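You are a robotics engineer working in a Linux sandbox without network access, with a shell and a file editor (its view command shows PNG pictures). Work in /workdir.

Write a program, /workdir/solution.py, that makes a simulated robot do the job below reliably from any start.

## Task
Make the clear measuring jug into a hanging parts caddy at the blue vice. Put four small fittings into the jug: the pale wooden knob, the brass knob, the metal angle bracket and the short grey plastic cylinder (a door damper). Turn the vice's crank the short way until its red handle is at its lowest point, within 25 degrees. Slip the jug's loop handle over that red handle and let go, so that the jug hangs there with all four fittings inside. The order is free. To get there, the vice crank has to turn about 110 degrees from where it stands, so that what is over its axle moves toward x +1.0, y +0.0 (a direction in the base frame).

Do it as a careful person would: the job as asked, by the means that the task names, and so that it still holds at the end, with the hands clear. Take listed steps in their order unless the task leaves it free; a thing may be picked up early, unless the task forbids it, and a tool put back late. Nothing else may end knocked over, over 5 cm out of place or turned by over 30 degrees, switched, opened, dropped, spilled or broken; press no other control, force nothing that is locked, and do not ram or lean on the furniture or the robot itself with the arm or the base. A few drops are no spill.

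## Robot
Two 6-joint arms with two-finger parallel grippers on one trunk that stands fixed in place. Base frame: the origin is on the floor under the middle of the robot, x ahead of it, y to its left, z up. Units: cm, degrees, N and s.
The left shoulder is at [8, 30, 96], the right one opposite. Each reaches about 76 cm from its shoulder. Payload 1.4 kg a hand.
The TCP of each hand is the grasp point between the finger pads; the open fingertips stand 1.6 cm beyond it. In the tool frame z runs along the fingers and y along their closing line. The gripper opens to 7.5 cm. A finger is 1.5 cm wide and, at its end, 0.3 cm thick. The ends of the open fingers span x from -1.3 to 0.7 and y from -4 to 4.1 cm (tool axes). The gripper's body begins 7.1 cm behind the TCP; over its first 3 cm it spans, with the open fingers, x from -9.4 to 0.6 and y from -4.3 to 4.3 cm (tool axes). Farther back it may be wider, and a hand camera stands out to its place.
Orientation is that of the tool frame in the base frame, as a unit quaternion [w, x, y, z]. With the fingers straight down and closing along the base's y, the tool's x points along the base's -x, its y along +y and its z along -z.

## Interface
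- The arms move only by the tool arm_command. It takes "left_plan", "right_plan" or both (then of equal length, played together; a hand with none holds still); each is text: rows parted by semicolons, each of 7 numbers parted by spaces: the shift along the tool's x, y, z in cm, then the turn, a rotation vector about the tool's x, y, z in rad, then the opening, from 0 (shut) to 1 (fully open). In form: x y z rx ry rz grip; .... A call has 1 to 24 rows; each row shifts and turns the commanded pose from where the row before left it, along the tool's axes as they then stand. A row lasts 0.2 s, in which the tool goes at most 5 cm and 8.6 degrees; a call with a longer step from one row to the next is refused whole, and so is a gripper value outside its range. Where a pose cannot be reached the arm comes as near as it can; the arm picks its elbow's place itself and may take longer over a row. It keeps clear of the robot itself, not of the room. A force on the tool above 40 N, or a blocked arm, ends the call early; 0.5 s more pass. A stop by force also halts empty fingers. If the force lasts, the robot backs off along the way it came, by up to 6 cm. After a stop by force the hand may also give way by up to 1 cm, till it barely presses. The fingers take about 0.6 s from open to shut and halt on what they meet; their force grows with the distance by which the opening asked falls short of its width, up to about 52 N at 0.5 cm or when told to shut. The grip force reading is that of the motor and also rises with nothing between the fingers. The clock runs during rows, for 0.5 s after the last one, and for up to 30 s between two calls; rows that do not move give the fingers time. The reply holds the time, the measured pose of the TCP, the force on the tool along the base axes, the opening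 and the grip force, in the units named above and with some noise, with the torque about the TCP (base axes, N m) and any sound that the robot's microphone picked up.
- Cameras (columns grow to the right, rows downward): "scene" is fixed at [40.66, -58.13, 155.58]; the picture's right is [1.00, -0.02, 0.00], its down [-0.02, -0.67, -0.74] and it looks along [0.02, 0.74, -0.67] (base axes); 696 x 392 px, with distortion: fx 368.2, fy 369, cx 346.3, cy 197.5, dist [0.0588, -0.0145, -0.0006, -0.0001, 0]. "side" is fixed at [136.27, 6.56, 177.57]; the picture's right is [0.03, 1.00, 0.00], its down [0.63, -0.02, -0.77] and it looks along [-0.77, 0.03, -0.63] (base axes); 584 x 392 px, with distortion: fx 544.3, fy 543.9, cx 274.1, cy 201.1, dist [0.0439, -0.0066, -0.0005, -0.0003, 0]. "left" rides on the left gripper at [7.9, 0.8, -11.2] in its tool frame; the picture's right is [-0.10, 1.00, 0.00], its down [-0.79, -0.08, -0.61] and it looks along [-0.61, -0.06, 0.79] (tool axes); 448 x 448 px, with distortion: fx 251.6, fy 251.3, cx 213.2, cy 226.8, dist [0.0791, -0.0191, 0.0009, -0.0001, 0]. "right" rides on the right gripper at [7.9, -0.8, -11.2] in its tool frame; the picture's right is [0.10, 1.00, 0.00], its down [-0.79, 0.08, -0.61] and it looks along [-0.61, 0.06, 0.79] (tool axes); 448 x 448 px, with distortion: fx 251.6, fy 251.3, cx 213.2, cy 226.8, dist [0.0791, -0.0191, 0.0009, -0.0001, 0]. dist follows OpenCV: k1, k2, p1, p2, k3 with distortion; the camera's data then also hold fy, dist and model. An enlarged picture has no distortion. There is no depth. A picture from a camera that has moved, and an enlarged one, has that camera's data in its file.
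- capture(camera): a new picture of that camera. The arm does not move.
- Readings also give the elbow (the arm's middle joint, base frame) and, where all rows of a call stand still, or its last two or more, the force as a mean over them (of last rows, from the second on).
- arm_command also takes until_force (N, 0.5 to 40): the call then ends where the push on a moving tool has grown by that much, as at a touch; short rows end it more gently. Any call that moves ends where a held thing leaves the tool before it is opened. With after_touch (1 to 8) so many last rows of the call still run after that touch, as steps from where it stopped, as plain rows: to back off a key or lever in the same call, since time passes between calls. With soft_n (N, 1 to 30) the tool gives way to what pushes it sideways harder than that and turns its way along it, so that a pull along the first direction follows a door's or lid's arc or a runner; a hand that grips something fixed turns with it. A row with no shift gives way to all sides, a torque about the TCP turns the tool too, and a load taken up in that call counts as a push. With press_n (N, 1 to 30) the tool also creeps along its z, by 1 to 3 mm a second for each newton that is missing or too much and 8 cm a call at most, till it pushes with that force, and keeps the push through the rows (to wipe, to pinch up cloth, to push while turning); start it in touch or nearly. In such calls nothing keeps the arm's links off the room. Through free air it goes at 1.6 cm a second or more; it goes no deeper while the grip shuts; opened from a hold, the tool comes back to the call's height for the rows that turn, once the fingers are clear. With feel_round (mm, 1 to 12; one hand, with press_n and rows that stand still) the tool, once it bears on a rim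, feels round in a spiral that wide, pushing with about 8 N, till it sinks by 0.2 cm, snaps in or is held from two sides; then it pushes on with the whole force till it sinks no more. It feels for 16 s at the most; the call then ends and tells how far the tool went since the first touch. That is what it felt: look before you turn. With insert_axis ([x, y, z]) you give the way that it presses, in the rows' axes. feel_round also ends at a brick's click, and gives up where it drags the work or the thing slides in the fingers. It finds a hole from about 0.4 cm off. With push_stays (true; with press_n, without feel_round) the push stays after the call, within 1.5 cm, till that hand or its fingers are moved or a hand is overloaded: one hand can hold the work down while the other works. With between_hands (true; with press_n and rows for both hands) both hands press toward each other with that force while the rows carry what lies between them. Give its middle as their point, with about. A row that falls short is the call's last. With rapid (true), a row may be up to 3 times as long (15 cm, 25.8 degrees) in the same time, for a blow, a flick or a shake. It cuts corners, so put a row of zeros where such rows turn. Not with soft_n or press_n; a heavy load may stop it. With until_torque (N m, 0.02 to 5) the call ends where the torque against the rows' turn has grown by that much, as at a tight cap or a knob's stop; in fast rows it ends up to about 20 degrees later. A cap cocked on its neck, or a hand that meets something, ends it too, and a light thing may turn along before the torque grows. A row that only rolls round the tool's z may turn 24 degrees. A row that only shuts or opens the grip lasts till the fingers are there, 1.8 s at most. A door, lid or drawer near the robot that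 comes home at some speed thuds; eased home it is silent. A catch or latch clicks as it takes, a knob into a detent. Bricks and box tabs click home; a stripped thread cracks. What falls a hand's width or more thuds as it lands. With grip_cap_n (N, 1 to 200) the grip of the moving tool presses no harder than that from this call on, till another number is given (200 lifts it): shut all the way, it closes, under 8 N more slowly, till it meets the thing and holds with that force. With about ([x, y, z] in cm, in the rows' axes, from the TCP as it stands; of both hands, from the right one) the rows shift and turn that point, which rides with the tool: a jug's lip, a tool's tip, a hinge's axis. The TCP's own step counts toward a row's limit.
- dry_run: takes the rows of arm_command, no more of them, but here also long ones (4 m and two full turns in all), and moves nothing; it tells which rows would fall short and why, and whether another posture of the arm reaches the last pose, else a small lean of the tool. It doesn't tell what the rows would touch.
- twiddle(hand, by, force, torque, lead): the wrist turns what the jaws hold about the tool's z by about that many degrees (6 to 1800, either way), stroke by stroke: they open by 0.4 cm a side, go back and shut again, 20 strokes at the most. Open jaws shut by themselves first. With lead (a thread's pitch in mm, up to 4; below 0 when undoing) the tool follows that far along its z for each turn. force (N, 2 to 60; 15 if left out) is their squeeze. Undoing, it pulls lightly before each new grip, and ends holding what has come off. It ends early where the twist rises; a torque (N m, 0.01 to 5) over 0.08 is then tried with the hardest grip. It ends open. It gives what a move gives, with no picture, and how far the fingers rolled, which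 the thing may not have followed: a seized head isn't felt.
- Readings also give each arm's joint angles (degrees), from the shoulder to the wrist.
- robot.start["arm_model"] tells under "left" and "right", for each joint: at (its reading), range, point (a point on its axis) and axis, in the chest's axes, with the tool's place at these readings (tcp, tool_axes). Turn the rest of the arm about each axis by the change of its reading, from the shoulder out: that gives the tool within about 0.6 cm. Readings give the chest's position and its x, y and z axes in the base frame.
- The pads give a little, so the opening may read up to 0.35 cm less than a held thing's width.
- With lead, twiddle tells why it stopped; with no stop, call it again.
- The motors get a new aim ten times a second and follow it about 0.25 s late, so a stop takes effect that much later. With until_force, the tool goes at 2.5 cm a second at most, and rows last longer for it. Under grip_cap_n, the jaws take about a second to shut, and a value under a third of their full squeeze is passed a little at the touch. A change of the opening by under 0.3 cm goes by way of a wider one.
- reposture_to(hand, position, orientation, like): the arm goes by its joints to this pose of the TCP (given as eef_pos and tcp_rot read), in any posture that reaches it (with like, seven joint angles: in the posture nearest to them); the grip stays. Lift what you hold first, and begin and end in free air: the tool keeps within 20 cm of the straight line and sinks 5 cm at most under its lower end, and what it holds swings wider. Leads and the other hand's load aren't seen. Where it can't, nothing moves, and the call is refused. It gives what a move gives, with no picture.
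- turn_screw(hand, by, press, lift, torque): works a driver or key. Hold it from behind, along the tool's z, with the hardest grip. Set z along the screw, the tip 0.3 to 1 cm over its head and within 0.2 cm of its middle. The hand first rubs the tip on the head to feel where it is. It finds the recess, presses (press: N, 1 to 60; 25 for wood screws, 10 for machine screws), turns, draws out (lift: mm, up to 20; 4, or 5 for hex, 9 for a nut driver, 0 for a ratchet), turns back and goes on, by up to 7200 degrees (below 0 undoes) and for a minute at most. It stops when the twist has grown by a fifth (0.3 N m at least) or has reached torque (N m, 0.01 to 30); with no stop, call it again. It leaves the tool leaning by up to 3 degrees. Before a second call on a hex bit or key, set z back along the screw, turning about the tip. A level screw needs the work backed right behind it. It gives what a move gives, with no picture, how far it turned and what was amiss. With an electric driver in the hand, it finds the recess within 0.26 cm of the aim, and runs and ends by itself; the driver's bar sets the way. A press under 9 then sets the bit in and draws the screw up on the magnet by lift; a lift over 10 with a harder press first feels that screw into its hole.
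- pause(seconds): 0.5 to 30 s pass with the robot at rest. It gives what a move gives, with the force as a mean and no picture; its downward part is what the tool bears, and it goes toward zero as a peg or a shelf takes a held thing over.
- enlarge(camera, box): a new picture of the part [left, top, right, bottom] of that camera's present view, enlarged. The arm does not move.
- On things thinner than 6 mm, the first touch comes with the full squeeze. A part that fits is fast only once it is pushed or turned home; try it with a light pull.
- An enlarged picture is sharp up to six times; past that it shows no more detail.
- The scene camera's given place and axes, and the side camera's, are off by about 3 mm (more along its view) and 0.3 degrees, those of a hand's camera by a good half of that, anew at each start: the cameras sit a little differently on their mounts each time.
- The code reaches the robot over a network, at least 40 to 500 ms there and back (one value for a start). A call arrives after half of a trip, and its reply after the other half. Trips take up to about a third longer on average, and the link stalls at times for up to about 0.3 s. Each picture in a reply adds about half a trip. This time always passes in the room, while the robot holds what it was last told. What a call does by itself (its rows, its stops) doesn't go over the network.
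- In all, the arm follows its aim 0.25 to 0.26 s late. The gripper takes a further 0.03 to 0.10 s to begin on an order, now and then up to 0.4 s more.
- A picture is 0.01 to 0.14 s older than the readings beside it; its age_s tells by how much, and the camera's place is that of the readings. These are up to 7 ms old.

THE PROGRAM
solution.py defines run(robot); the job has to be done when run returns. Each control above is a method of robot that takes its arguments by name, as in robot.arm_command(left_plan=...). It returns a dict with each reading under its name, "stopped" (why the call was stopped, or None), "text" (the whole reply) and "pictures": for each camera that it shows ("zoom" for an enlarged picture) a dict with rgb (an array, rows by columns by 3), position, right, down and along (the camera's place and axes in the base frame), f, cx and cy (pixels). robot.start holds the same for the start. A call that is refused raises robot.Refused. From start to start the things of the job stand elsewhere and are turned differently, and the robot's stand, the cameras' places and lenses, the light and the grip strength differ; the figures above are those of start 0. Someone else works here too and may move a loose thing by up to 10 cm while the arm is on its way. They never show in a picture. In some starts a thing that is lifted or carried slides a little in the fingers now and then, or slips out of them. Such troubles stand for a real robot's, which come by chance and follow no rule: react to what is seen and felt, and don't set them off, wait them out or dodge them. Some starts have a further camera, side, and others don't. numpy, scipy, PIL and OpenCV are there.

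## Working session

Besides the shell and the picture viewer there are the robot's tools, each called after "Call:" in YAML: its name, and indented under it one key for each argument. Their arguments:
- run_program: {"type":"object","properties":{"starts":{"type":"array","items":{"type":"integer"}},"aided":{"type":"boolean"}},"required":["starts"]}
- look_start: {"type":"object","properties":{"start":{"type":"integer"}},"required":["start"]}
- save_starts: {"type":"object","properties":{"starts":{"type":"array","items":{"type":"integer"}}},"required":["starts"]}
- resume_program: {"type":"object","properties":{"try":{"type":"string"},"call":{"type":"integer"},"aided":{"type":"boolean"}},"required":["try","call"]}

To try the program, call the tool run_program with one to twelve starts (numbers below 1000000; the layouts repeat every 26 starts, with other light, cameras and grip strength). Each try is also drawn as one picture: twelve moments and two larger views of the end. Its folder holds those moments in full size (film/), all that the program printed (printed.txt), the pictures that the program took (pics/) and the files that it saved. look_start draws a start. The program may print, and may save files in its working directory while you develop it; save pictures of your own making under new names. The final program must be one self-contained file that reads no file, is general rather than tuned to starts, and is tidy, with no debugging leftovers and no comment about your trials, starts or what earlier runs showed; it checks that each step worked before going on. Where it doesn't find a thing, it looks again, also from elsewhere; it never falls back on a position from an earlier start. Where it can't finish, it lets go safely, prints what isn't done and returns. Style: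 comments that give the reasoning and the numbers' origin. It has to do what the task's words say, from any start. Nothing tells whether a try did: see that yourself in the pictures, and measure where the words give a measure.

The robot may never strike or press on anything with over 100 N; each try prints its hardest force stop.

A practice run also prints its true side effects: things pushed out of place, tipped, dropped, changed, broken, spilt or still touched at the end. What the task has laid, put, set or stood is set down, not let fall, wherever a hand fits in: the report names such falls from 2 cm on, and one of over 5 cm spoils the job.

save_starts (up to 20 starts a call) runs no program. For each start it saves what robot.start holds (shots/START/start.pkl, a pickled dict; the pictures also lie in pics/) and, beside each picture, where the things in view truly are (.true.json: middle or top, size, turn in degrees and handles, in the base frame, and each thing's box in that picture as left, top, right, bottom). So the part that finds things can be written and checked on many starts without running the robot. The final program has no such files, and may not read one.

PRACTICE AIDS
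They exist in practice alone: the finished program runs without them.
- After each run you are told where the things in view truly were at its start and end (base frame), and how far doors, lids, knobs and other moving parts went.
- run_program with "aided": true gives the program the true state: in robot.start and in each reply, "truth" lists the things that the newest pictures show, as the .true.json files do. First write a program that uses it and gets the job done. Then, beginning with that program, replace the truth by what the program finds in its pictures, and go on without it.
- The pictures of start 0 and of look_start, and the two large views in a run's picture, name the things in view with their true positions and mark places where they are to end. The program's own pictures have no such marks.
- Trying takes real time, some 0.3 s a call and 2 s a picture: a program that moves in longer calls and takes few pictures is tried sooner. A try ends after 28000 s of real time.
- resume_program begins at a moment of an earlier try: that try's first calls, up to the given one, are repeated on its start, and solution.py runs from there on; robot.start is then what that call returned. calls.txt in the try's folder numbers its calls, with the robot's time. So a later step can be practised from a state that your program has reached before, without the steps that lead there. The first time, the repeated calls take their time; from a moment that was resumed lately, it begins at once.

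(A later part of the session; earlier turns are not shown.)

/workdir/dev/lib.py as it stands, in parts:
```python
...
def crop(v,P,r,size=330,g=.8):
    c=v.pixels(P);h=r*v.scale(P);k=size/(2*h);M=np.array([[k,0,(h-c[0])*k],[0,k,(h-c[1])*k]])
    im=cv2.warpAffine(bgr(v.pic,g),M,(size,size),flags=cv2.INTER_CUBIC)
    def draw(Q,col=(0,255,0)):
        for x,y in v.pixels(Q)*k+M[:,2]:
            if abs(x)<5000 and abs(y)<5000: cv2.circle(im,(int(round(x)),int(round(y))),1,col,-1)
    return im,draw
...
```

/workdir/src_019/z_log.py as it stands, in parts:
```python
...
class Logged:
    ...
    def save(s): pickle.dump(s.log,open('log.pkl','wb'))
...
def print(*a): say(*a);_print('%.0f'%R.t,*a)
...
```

Call:
run_program:
  starts: [263,264,266,268,269,271,273,275,276,278,281,283]
  aided: false

```text
start 263: the program ran to its end; ended at 439 s after 207 calls; force stops 0; side effects: none; picture: runs/024_start263/film.png
truly, at the start (base frame, cm): door knob middle [46.0, 3.5, 87.3], turned 73.0 degrees; measuring jug middle [57.3, 27.8, 93.2], turned -115.0 degrees; angle bracket middle [42.9, 9.6, 88.0], turned -29.0 degrees; door damper middle [43.9, 15.3, 86.7], turned -180.0 degrees; door knob middle [43.5, 20.1, 87.3], turned 90.0 degrees; vice crank middle [57.4, -10.1, 91.7], turned to 70.0 degrees (shut -900.0, open 1350.0); vice jaw middle [56.0, -1.1, 95.4], slid to 0.16 (shut -2.0, open 3.0)
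truly, at the end (base frame, cm): door knob middle [57.5, -12.4, 70.1], turned -8.0 degrees; measuring jug middle [56.0, -12.3, 77.4], turned 4.0 degrees; angle bracket middle [57.2, -13.3, 71.8], turned 47.0 degrees; door damper middle [59.4, -13.2, 71.9], turned 74.0 degrees; door knob middle [58.2, -9.9, 71.0], turned 137.0 degrees; vice crank middle [56.1, -10.1, 89.7], turned to 175.2 degrees (shut -900.0, open 1350.0)
truly, parts that move: vice crank turns from -900 (shut) to 1350 (open) degrees: 70 at the start, 70 to 175.6 on the way, 175.2 at the end; vice jaw slides from -20 (shut) to 30 (open) mm: 1.6 at the start, 1.6 to 3.9 on the way, 3.9 at the end; handle drawer slides from 0 (shut) to 400 (open) mm: 0 at the start, 0 to 0 on the way, 0 at the end; borer switch slides from 0 (shut) to 14 (open) mm: 0 at the start, 0 to 0 on the way, 0 at the end
Done.

start 264: the program ran to its end; ended at 419 s after 217 calls; force stops 0; side effects: none; picture: runs/024_start264/film.png
truly, at the start (base frame, cm): door knob middle [41.8, 39.7, 87.3], turned -34.0 degrees; measuring jug middle [44.8, 71.2, 93.2], turned 22.0 degrees; angle bracket middle [39.0, 55.5, 88.0], turned -4.0 degrees; door damper middle [38.4, 47.4, 86.7], turned -112.0 degrees; door knob middle [48.5, 58.3, 87.3], turned 76.0 degrees; vice crank middle [52.4, 24.9, 91.7], turned to 70.0 degrees (shut -900.0, open 1350.0); vice jaw middle [51.0, 33.9, 95.4], slid to 0.16 (shut -2.0, open 3.0)
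truly, at the end (base frame, cm): door knob middle [51.6, 25.3, 71.2], turned 120.0 degrees; measuring jug middle [50.2, 22.7, 77.4], turned 9.0 degrees; angle bracket middle [51.7, 21.0, 71.8], turned -64.0 degrees; door damper middle [54.3, 23.2, 72.9], turned 105.0 degrees; door knob middle [52.5, 24.1, 73.9], turned -72.0 degrees; vice crank middle [51.1, 24.9, 89.7], turned to 177.5 degrees (shut -900.0, open 1350.0); vice jaw middle [51.0, 34.1, 95.4], slid to 0.39 (shut -2.0, open 3.0)
truly, parts that move: vice crank turns from -900 (shut) to 1350 (open) degrees: 70 at the start, 70 to 178.2 on the way, 177.5 at the end; vice jaw slides from -20 (shut) to 30 (open) mm: 1.6 at the start, 1.6 to 4 on the way, 3.9 at the end; handle drawer slides from 0 (shut) to 400 (open) mm: 0 at the start, 0 to 0 on the way, 0 at the end; borer switch slides from 0 (shut) to 14 (open) mm: 0 at the start, 0 to 0 on the way, 0 at the end; edging drawer slides from 0 (shut) to 400 (open) mm: 0 at the start, 0 to 0 on the way, 0 at the end
Trouble: the bracket is not where it was
Trouble: the second knob is not where it was
Trouble: the bracket is not where it was
Done.

start 266: the program ran to its end; ended at 502 s after 227 calls; force stops 0; side effects: none; picture: runs/024_start266/film.png
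truly, at the start (base frame, cm): door knob middle [41.5, 35.9, 87.3], turned 57.0 degrees; measuring jug middle [52.9, 65.9, 93.2], turned -139.0 degrees; angle bracket middle [39.0, 46.4, 88.0], turned 90.0 degrees; door damper middle [40.1, 51.9, 86.7], turned 178.0 degrees; door knob middle [38.5, 56.4, 87.3], turned 90.0 degrees; vice crank middle [52.4, 24.9, 91.7], turned to 70.0 degrees (shut -900.0, open 1350.0); vice jaw middle [51.0, 33.9, 95.4], slid to 0.16 (shut -2.0, open 3.0)
truly, at the end (base frame, cm): door knob middle [53.4, 22.4, 72.8], turned -35.0 degrees; measuring jug middle [50.3, 23.4, 77.4], turned -3.0 degrees; angle bracket middle [52.8, 22.4, 72.8], turned -178.0 degrees; door damper middle [52.3, 24.7, 70.4], turned -105.0 degrees; door knob middle [52.1, 21.4, 71.5], turned -35.0 degrees; vice crank middle [51.0, 24.9, 89.7], turned to 179.6 degrees (shut -900.0, open 1350.0); vice jaw middle [51.0, 34.1, 95.4], slid to 0.4 (shut -2.0, open 3.0)
truly, parts that move: vice crank turns from -900 (shut) to 1350 (open) degrees: 70 at the start, 70 to 181.7 on the way, 179.6 at the end; vice jaw slides from -20 (shut) to 30 (open) mm: 1.6 at the start, 1.6 to 4 on the way, 4 at the end; handle drawer slides from 0 (shut) to 400 (open) mm: 0 at the start, 0 to 0 on the way, 0 at the end; borer switch slides from 0 (shut) to 14 (open) mm: 0 at the start, 0 to 0 on the way, 0 at the end
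Trouble: the damper is not where it was
Done.

start 268: the program ran to its end; ended at 432 s after 204 calls; force stops 0; side effects: none; picture: runs/024_start268/film.png
truly, at the start (base frame, cm): door knob middle [48.1, -14.3, 87.3], turned -165.0 degrees; measuring jug middle [56.0, 25.9, 93.2], turned -71.0 degrees; angle bracket middle [48.0, -3.5, 88.0], turned -74.0 degrees; door damper middle [48.9, 1.0, 86.7], turned -180.0 degrees; door knob middle [48.5, 5.8, 87.3], turned 90.0 degrees; vice crank middle [62.4, -25.1, 91.7], turned to 70.0 degrees (shut -900.0, open 1350.0); vice jaw middle [61.0, -16.1, 95.4], slid to 0.16 (shut -2.0, open 3.0)
truly, at the end (base frame, cm): door knob middle [62.5, -28.9, 70.2], turned 175.0 degrees; measuring jug middle [61.2, -27.5, 77.4], turned 1.0 degrees; angle bracket middle [62.5, -25.6, 71.4], turned 170.0 degrees; door damper middle [60.6, -27.4, 72.1], turned -93.0 degrees; door knob middle [62.7, -25.9, 71.0], turned 0.0 degrees; vice crank middle [61.2, -25.1, 89.7], turned to 172.8 degrees (shut -900.0, open 1350.0); vice jaw middle [61.0, -15.9, 95.4], slid to 0.38 (shut -2.0, open 3.0)
truly, parts that move: vice crank turns from -900 (shut) to 1350 (open) degrees: 70 at the start, 70 to 172.8 on the way, 172.8 at the end; vice jaw slides from -20 (shut) to 30 (open) mm: 1.6 at the start, 1.6 to 3.8 on the way, 3.8 at the end; handle drawer slides from 0 (shut) to 400 (open) mm: 0 at the start, 0 to 0 on the way, 0 at the end; borer switch slides from 0 (shut) to 14 (open) mm: 0 at the start, 0 to 0 on the way, 0 at the end
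Trouble: the bracket is not where it was
Done.

start 269: the program ran to its end; ended at 363 s after 180 calls; force stops 0; side effects: none; picture: runs/024_start269/film.png
truly, at the start (base frame, cm): door knob middle [41.9, 1.9, 87.3], turned 139.0 degrees; measuring jug middle [49.7, 39.9, 93.2], turned -59.0 degrees; angle bracket middle [45.7, 11.2, 88.0], turned 160.0 degrees; door damper middle [43.9, 15.7, 86.7], turned -180.0 degrees; door knob middle [48.9, 21.8, 87.3], turned 66.0 degrees; vice crank middle [57.4, -10.1, 91.7], turned to 70.0 degrees (shut -900.0, open 1350.0); vice jaw middle [56.0, -1.1, 95.4], slid to 0.16 (shut -2.0, open 3.0); bar handle middle [65.3, 17.0, 69.5], turned 33.0 degrees
truly, at the end (base frame, cm): door knob middle [59.7, -15.1, 73.7], turned -77.0 degrees; measuring jug middle [55.9, -11.8, 77.4], turned -8.0 degrees; angle bracket middle [57.8, -10.9, 71.4], turned -54.0 degrees; door damper middle [58.7, -13.3, 71.6], turned -98.0 degrees; door knob middle [56.8, -12.8, 70.6], turned 148.0 degrees; vice crank middle [56.1, -10.1, 89.7], turned to 175.7 degrees (shut -900.0, open 1350.0)
truly, parts that move: vice crank turns from -900 (shut) to 1350 (open) degrees: 70 at the start, 70 to 176.3 on the way, 175.7 at the end; vice jaw slides from -20 (shut) to 30 (open) mm: 1.6 at the start, 1.6 to 3.9 on the way, 3.9 at the end; handle drawer slides from 0 (shut) to 400 (open) mm: 0 at the start, 0 to 0 on the way, 0 at the end; borer switch slides from 0 (shut) to 14 (open) mm: 0 at the start, 0 to 0 on the way, 0 at the end
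Done.

start 271: the program ran to its end; ended at 405 s after 218 calls; force stops 0; side effects: none; picture: runs/024_start271/film.png
truly, at the start (base frame, cm): door knob middle [51.1, -4.5, 87.3], turned 167.0 degrees; measuring jug middle [59.5, 28.2, 93.2], turned 162.0 degrees; angle bracket middle [49.0, 5.5, 88.0], turned 90.0 degrees; door damper middle [54.8, 15.7, 86.7], turned -174.0 degrees; door knob middle [48.1, 10.5, 87.3], turned -178.0 degrees; vice crank middle [62.4, -15.1, 91.7], turned to 70.0 degrees (shut -900.0, open 1350.0); vice jaw middle [61.0, -6.1, 95.4], slid to 0.16 (shut -2.0, open 3.0); bar handle middle [70.3, 12.0, 69.5], turned 33.0 degrees
truly, at the end (base frame, cm): door knob middle [61.6, -19.2, 70.9], turned 132.0 degrees; measuring jug middle [60.6, -17.1, 77.4], turned -9.0 degrees; angle bracket middle [61.9, -16.4, 71.4], turned -44.0 degrees; door damper middle [63.6, -16.3, 72.0], turned 100.0 degrees; door knob middle [61.7, -17.0, 70.4], turned -49.0 degrees; vice crank middle [61.1, -15.1, 89.7], turned to 177.1 degrees (shut -900.0, open 1350.0)
truly, parts that move: vice crank turns from -900 (shut) to 1350 (open) degrees: 70 at the start, 70 to 177.1 on the way, 177.1 at the end; vice jaw slides from -20 (shut) to 30 (open) mm: 1.6 at the start, 1.6 to 3.9 on the way, 3.9 at the end; handle drawer slides from 0 (shut) to 400 (open) mm: 0 at the start, 0 to 0 on the way, 0 at the end; borer switch slides from 0 (shut) to 14 (open) mm: 0 at the start, 0 to 0 on the way, 0 at the end; edging drawer slides from 0 (shut) to 400 (open) mm: 0 at the start, 0 to 0 on the way, 0 at the end
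Trouble: the second knob is not where it was
Trouble: the bracket is not where it was
Done.

start 273: the program ran to its end; ended at 434 s after 201 calls; force stops 0; side effects: none; picture: runs/024_start273/film.png
truly, at the start (base frame, cm): door knob middle [36.2, 45.9, 87.3], turned 17.0 degrees; measuring jug middle [36.9, 80.2, 93.2], turned 107.0 degrees; angle bracket middle [34.8, 57.1, 88.0], turned 169.0 degrees; door damper middle [43.3, 65.9, 86.7], turned -166.0 degrees; door knob middle [33.5, 66.5, 87.3], turned 90.0 degrees; vice crank middle [47.4, 34.9, 91.7], turned to 70.0 degrees (shut -900.0, open 1350.0); vice jaw middle [46.0, 43.9, 95.4], slid to 0.16 (shut -2.0, open 3.0)
truly, at the end (base frame, cm): door knob middle [47.0, 35.6, 71.5], turned 117.0 degrees; measuring jug middle [45.1, 32.8, 77.4], turned 9.0 degrees; angle bracket middle [46.1, 32.4, 71.3], turned -171.0 degrees; door damper middle [49.1, 31.0, 72.7], turned 51.0 degrees; door knob middle [48.5, 34.8, 73.1], turned -66.0 degrees; vice crank middle [46.0, 34.9, 89.7], turned to 178.3 degrees (shut -900.0, open 1350.0); vice jaw middle [46.0, 44.1, 95.4], slid to 0.4 (shut -2.0, open 3.0)
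truly, parts that move: vice crank turns from -900 (shut) to 1350 (open) degrees: 70 at the start, 70 to 179.3 on the way, 178.3 at the end; vice jaw slides from -20 (shut) to 30 (open) mm: 1.6 at the start, 1.6 to 4 on the way, 4 at the end; handle drawer slides from 0 (shut) to 400 (open) mm: 0 at the start, 0 to 0 on the way, 0 at the end; borer switch slides from 0 (shut) to 14 (open) mm: 0 at the start, 0 to 0 on the way, 0 at the end; edging drawer slides from 0 (shut) to 400 (open) mm: 0 at the start, 0 to 0 on the way, 0 at the end
Done.

start 275: the program ran to its end; ended at 385 s after 183 calls; force stops 0; side effects: none; picture: runs/024_start275/film.png
truly, at the start (base frame, cm): door knob middle [48.5, 0.1, 87.3], turned 14.0 degrees; measuring jug middle [55.1, 35.9, 93.2], turned 59.0 degrees; angle bracket middle [47.9, 8.1, 88.0], turned 131.0 degrees; door damper middle [55.6, 15.1, 86.7], turned 3.0 degrees; door knob middle [53.3, 19.8, 87.3], turned 130.0 degrees; vice crank middle [62.4, -15.1, 91.7], turned to 70.0 degrees (shut -900.0, open 1350.0); vice jaw middle [61.0, -6.1, 95.4], slid to 0.16 (shut -2.0, open 3.0)
truly, at the end (base frame, cm): door knob middle [62.7, -14.5, 71.8], turned -131.0 degrees; measuring jug middle [60.7, -17.0, 77.4], turned -10.0 degrees; angle bracket middle [61.9, -18.3, 71.6], turned 123.0 degrees; door damper middle [63.1, -18.3, 71.5], turned -143.0 degrees; door knob middle [61.7, -16.8, 70.5], turned -150.0 degrees; vice crank middle [61.1, -15.1, 89.7], turned to 176.2 degrees (shut -900.0, open 1350.0)
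truly, parts that move: vice crank turns from -900 (shut) to 1350 (open) degrees: 70 at the start, 70 to 176.2 on the way, 176.2 at the end; vice jaw slides from -20 (shut) to 30 (open) mm: 1.6 at the start, 1.6 to 3.9 on the way, 3.9 at the end; handle drawer slides from 0 (shut) to 400 (open) mm: 0 at the start, 0 to 0 on the way, 0 at the end; borer switch slides from 0 (shut) to 14 (open) mm: 0 at the start, 0 to 0 on the way, 0 at the end; edging drawer slides from 0 (shut) to 400 (open) mm: 0 at the start, 0 to 0 on the way, 0 at the end
Done.

start 276: the program ran to its end; ended at 417 s after 203 calls; force stops 0; side effects: none; picture: runs/024_start276/film.png
truly, at the start (base frame, cm): door knob middle [51.4, 9.3, 87.3], turned 119.0 degrees; measuring jug middle [75.3, 25.5, 93.2], turned -56.0 degrees; angle bracket middle [55.6, 14.3, 88.0], turned -73.0 degrees; door damper middle [58.5, 17.6, 86.7], turned 135.0 degrees; door knob middle [61.6, 21.3, 87.3], turned 45.0 degrees; vice crank middle [51.1, -8.8, 91.7], turned to 70.0 degrees (shut -900.0, open 1350.0); vice jaw middle [56.5, -1.5, 95.4], slid to 0.16 (shut -2.0, open 3.0); bar handle middle [73.8, 16.2, 69.5], turned -134.0 degrees
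truly, at the end (base frame, cm): door knob middle [51.8, -11.0, 73.2], turned 70.0 degrees; measuring jug middle [48.6, -8.6, 77.4], turned -53.0 degrees; angle bracket middle [49.2, -10.1, 71.4], turned 129.0 degrees; door damper middle [52.1, -9.2, 71.3], turned 176.0 degrees; door knob middle [48.7, -10.2, 70.6], turned -62.0 degrees; vice crank middle [50.2, -7.8, 89.7], turned to 180.1 degrees (shut -900.0, open 1350.0)
truly, parts that move: vice crank turns from -900 (shut) to 1350 (open) degrees: 70 at the start, 70 to 181.8 on the way, 180.1 at the end; vice jaw slides from -20 (shut) to 30 (open) mm: 1.6 at the start, 1.6 to 4 on the way, 4 at the end; handle drawer slides from 0 (shut) to 400 (open) mm: 0 at the start, 0 to 0 on the way, 0 at the end; borer switch slides from 0 (shut) to 14 (open) mm: 0 at the start, 0 to 0 on the way, 0 at the end
Done.

start 278: the program ran to its end; ended at 440 s after 199 calls; force stops 0; side effects: none; picture: runs/024_start278/film.png
truly, at the start (base frame, cm): door knob middle [46.5, 0.9, 87.3], turned 84.0 degrees; measuring jug middle [47.6, 42.4, 93.2], turned 157.0 degrees; angle bracket middle [50.5, 22.4, 88.0], turned -72.0 degrees; door damper middle [42.3, 16.2, 86.7], turned -159.0 degrees; door knob middle [43.5, 21.0, 87.3], turned 90.0 degrees; vice crank middle [57.4, -10.1, 91.7], turned to 70.0 degrees (shut -900.0, open 1350.0); vice jaw middle [56.0, -1.1, 95.4], slid to 0.16 (shut -2.0, open 3.0)
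truly, at the end (base frame, cm): door knob middle [57.0, -14.2, 71.1], turned -153.0 degrees; measuring jug middle [55.5, -12.2, 77.4], turned 3.0 degrees; angle bracket middle [57.2, -14.0, 72.0], turned 179.0 degrees; door damper middle [59.4, -10.9, 72.5], turned -83.0 degrees; door knob middle [57.2, -10.4, 70.9], turned -85.0 degrees; vice crank middle [56.1, -10.1, 89.7], turned to 176.1 degrees (shut -900.0, open 1350.0)
truly, parts that move: vice crank turns from -900 (shut) to 1350 (open) degrees: 70 at the start, 70 to 176.4 on the way, 176.1 at the end; vice jaw slides from -20 (shut) to 30 (open) mm: 1.6 at the start, 1.6 to 3.9 on the way, 3.9 at the end; handle drawer slides from 0 (shut) to 400 (open) mm: 0 at the start, 0 to 0 on the way, 0 at the end; borer switch slides from 0 (shut) to 14 (open) mm: 0 at the start, 0 to 0 on the way, 0 at the end
Trouble: the second knob is not where it was
Done.

start 281: the program ran to its end; ended at 428 s after 202 calls; force stops 0; side effects: none; picture: runs/024_start281/film.png
truly, at the start (base frame, cm): door knob middle [50.2, 10.6, 87.3], turned -179.0 degrees; measuring jug middle [61.1, 40.3, 93.2], turned -153.0 degrees; angle bracket middle [49.6, 15.3, 88.0], turned 5.0 degrees; door damper middle [52.5, 22.2, 86.7], turned -91.0 degrees; door knob middle [57.2, 27.3, 87.3], turned 60.0 degrees; vice crank middle [62.4, -5.1, 91.7], turned to 70.0 degrees (shut -900.0, open 1350.0); vice jaw middle [61.0, 3.9, 95.4], slid to 0.16 (shut -2.0, open 3.0)
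truly, at the end (base frame, cm): door knob middle [61.6, -8.6, 70.4], turned -146.0 degrees; measuring jug middle [60.3, -6.7, 77.4], turned -10.0 degrees; angle bracket middle [64.2, -8.1, 74.7], turned 171.0 degrees; door damper middle [62.5, -8.5, 72.6], turned 102.0 degrees; door knob middle [61.8, -6.3, 70.4], turned -126.0 degrees; vice crank middle [61.0, -5.1, 89.7], turned to 178.9 degrees (shut -900.0, open 1350.0)
truly, parts that move: vice crank turns from -900 (shut) to 1350 (open) degrees: 70 at the start, 70 to 179.7 on the way, 178.9 at the end; vice jaw slides from -20 (shut) to 30 (open) mm: 1.6 at the start, 1.6 to 4 on the way, 4 at the end; handle drawer slides from 0 (shut) to 400 (open) mm: 0 at the start, 0 to 0 on the way, 0 at the end; borer switch slides from 0 (shut) to 14 (open) mm: 0 at the start, 0 to 0 on the way, 0 at the end; edging drawer slides from 0 (shut) to 400 (open) mm: 0 at the start, 0 to 0 on the way, 0 at the end
Done.

start 283: the program ran to its end; ended at 413 s after 204 calls; force stops 0; side effects: none; picture: runs/024_start283/film.png
truly, at the start (base frame, cm): door knob middle [50.4, 6.6, 87.3], turned 165.0 degrees; measuring jug middle [54.9, 40.8, 93.2], turned 149.0 degrees; angle bracket middle [48.3, 15.4, 88.0], turned 73.0 degrees; door damper middle [48.9, 20.7, 86.7], turned -180.0 degrees; door knob middle [48.5, 25.5, 87.3], turned 90.0 degrees; vice crank middle [62.4, -5.1, 91.7], turned to 70.0 degrees (shut -900.0, open 1350.0); vice jaw middle [61.0, 3.9, 95.4], slid to 0.16 (shut -2.0, open 3.0)
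truly, at the end (base frame, cm): door knob middle [63.7, -4.7, 72.9], turned -88.0 degrees; measuring jug middle [60.3, -6.5, 77.4], turned -2.0 degrees; angle bracket middle [62.6, -8.1, 72.0], turned -40.0 degrees; door damper middle [62.2, -5.0, 70.4], turned 74.0 degrees; door knob middle [62.4, -8.8, 71.0], turned -167.0 degrees; vice crank middle [61.0, -5.1, 89.7], turned to 178.2 degrees (shut -900.0, open 1350.0)
truly, parts that move: vice crank turns from -900 (shut) to 1350 (open) degrees: 70 at the start, 70 to 178.5 on the way, 178.2 at the end; vice jaw slides from -20 (shut) to 30 (open) mm: 1.6 at the start, 1.6 to 4 on the way, 4 at the end; handle drawer slides from 0 (shut) to 400 (open) mm: 0 at the start, 0 to 0 on the way, 0 at the end; borer switch slides from 0 (shut) to 14 (open) mm: 0 at the start, 0 to 0 on the way, 0 at the end
Done.
```

```bash
cd /workdir && cat src/[a-y]*.py | cmp - solution.py && echo same && python3 -m py_compile solution.py && wc -l solution.py && grep -nE "open\(|truth|pickle|imwrite|np\.save|np\.load" solution.py | head; ls -d runs/02[1-4]_* | wc -l; ls -d runs/024_*; python3 - <<'E'
from PIL import Image, ImageDraw
import glob
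for r in ('022','023','024'):
    fs=sorted(glob.glob(f'runs/{r}_start*/film.png'))
    if not fs: continue
    M=Image.new('RGB',(640*3,400*4))
    for i,f in enumerate(fs[:12]):
        im=Image.open(f).convert('RGB'); w,h=im.size
        c=im.crop((0,h-400,640,h)); ImageDraw.Draw(c).text((5,385),f.split('/')[1],fill=(255,255,0))
        M.paste(c,((i%3)*640,(i//3)*400))
    M.save(f'/tmp/end_{r}.png'); print(r,len(fs),im.size)
E
echo; for d in runs/02[1-4]_*; do echo "$d: $(tr '\n' '|' < $d/printed.txt | cut -c1-260)"; done
```

```text
same
2059 solution.py
48
runs/024_start263
runs/024_start264
runs/024_start266
runs/024_start268
runs/024_start269
runs/024_start271
runs/024_start273
runs/024_start275
runs/024_start276
runs/024_start278
runs/024_start281
runs/024_start283
022 12 (1280, 1000)
023 12 (1280, 1000)
024 12 (1280, 1000)

runs/021_start100: Trouble: the bracket is not where it was|Done.|
runs/021_start101: Done.|
runs/021_start102: Done.|
runs/021_start103: Done.|
runs/021_start104: Done.|
runs/021_start105: Trouble: the second knob is not where it was|Done.|
runs/021_start106: Done.|
runs/021_start107: Done.|
runs/021_start108: Done.|
runs/021_start109: Trouble: the damper is not where it was|Done.|
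runs/021_start110: Done.|
runs/021_start111: Done.|
runs/022_start112: Done.|
runs/022_start113: Done.|
runs/022_start114: Done.|
runs/022_start115: Done.|
runs/022_start116: Done.|
runs/022_start117: Done.|
runs/022_start118: Done.|
runs/022_start119: Done.|
runs/022_start120: Trouble: the fingers do not hold the jug|Done.|
runs/022_start121: Done.|
runs/022_start122: Done.|
runs/022_start123: Done.|
runs/023_start1000: Done.|
runs/023_start10009: Done.|
runs/023_start124: Done.|
runs/023_start125: Done.|
runs/023_start2001: Done.|
runs/023_start3002: Trouble: the jug cannot be hung as it sits in the fingers|Done.|
runs/023_start4003: Done.|
runs/023_start5004: Done.|
runs/023_start6005: Done.|
runs/023_start7006: Trouble: the first knob is not where it was|Done.|
runs/023_start8007: Done.|
runs/023_start9008: Done.|
runs/024_start263: Done.|
runs/024_start264: Trouble: the bracket is not where it was|Trouble: the second knob is not where it was|Trouble: the bracket is not where it was|Done.|
runs/024_start266: Trouble: the damper is not where it was|Done.|
runs/024_start268: Trouble: the bracket is not where it was|Done.|
runs/024_start269: Done.|
runs/024_start271: Trouble: the second knob is not where it was|Trouble: the bracket is not where it was|Done.|
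runs/024_start273: Done.|
runs/024_start275: Done.|
runs/024_start276: Done.|
runs/024_start278: Trouble: the second knob is not where it was|Done.|
runs/024_start281: Done.|
runs/024_start283: Done.|
```

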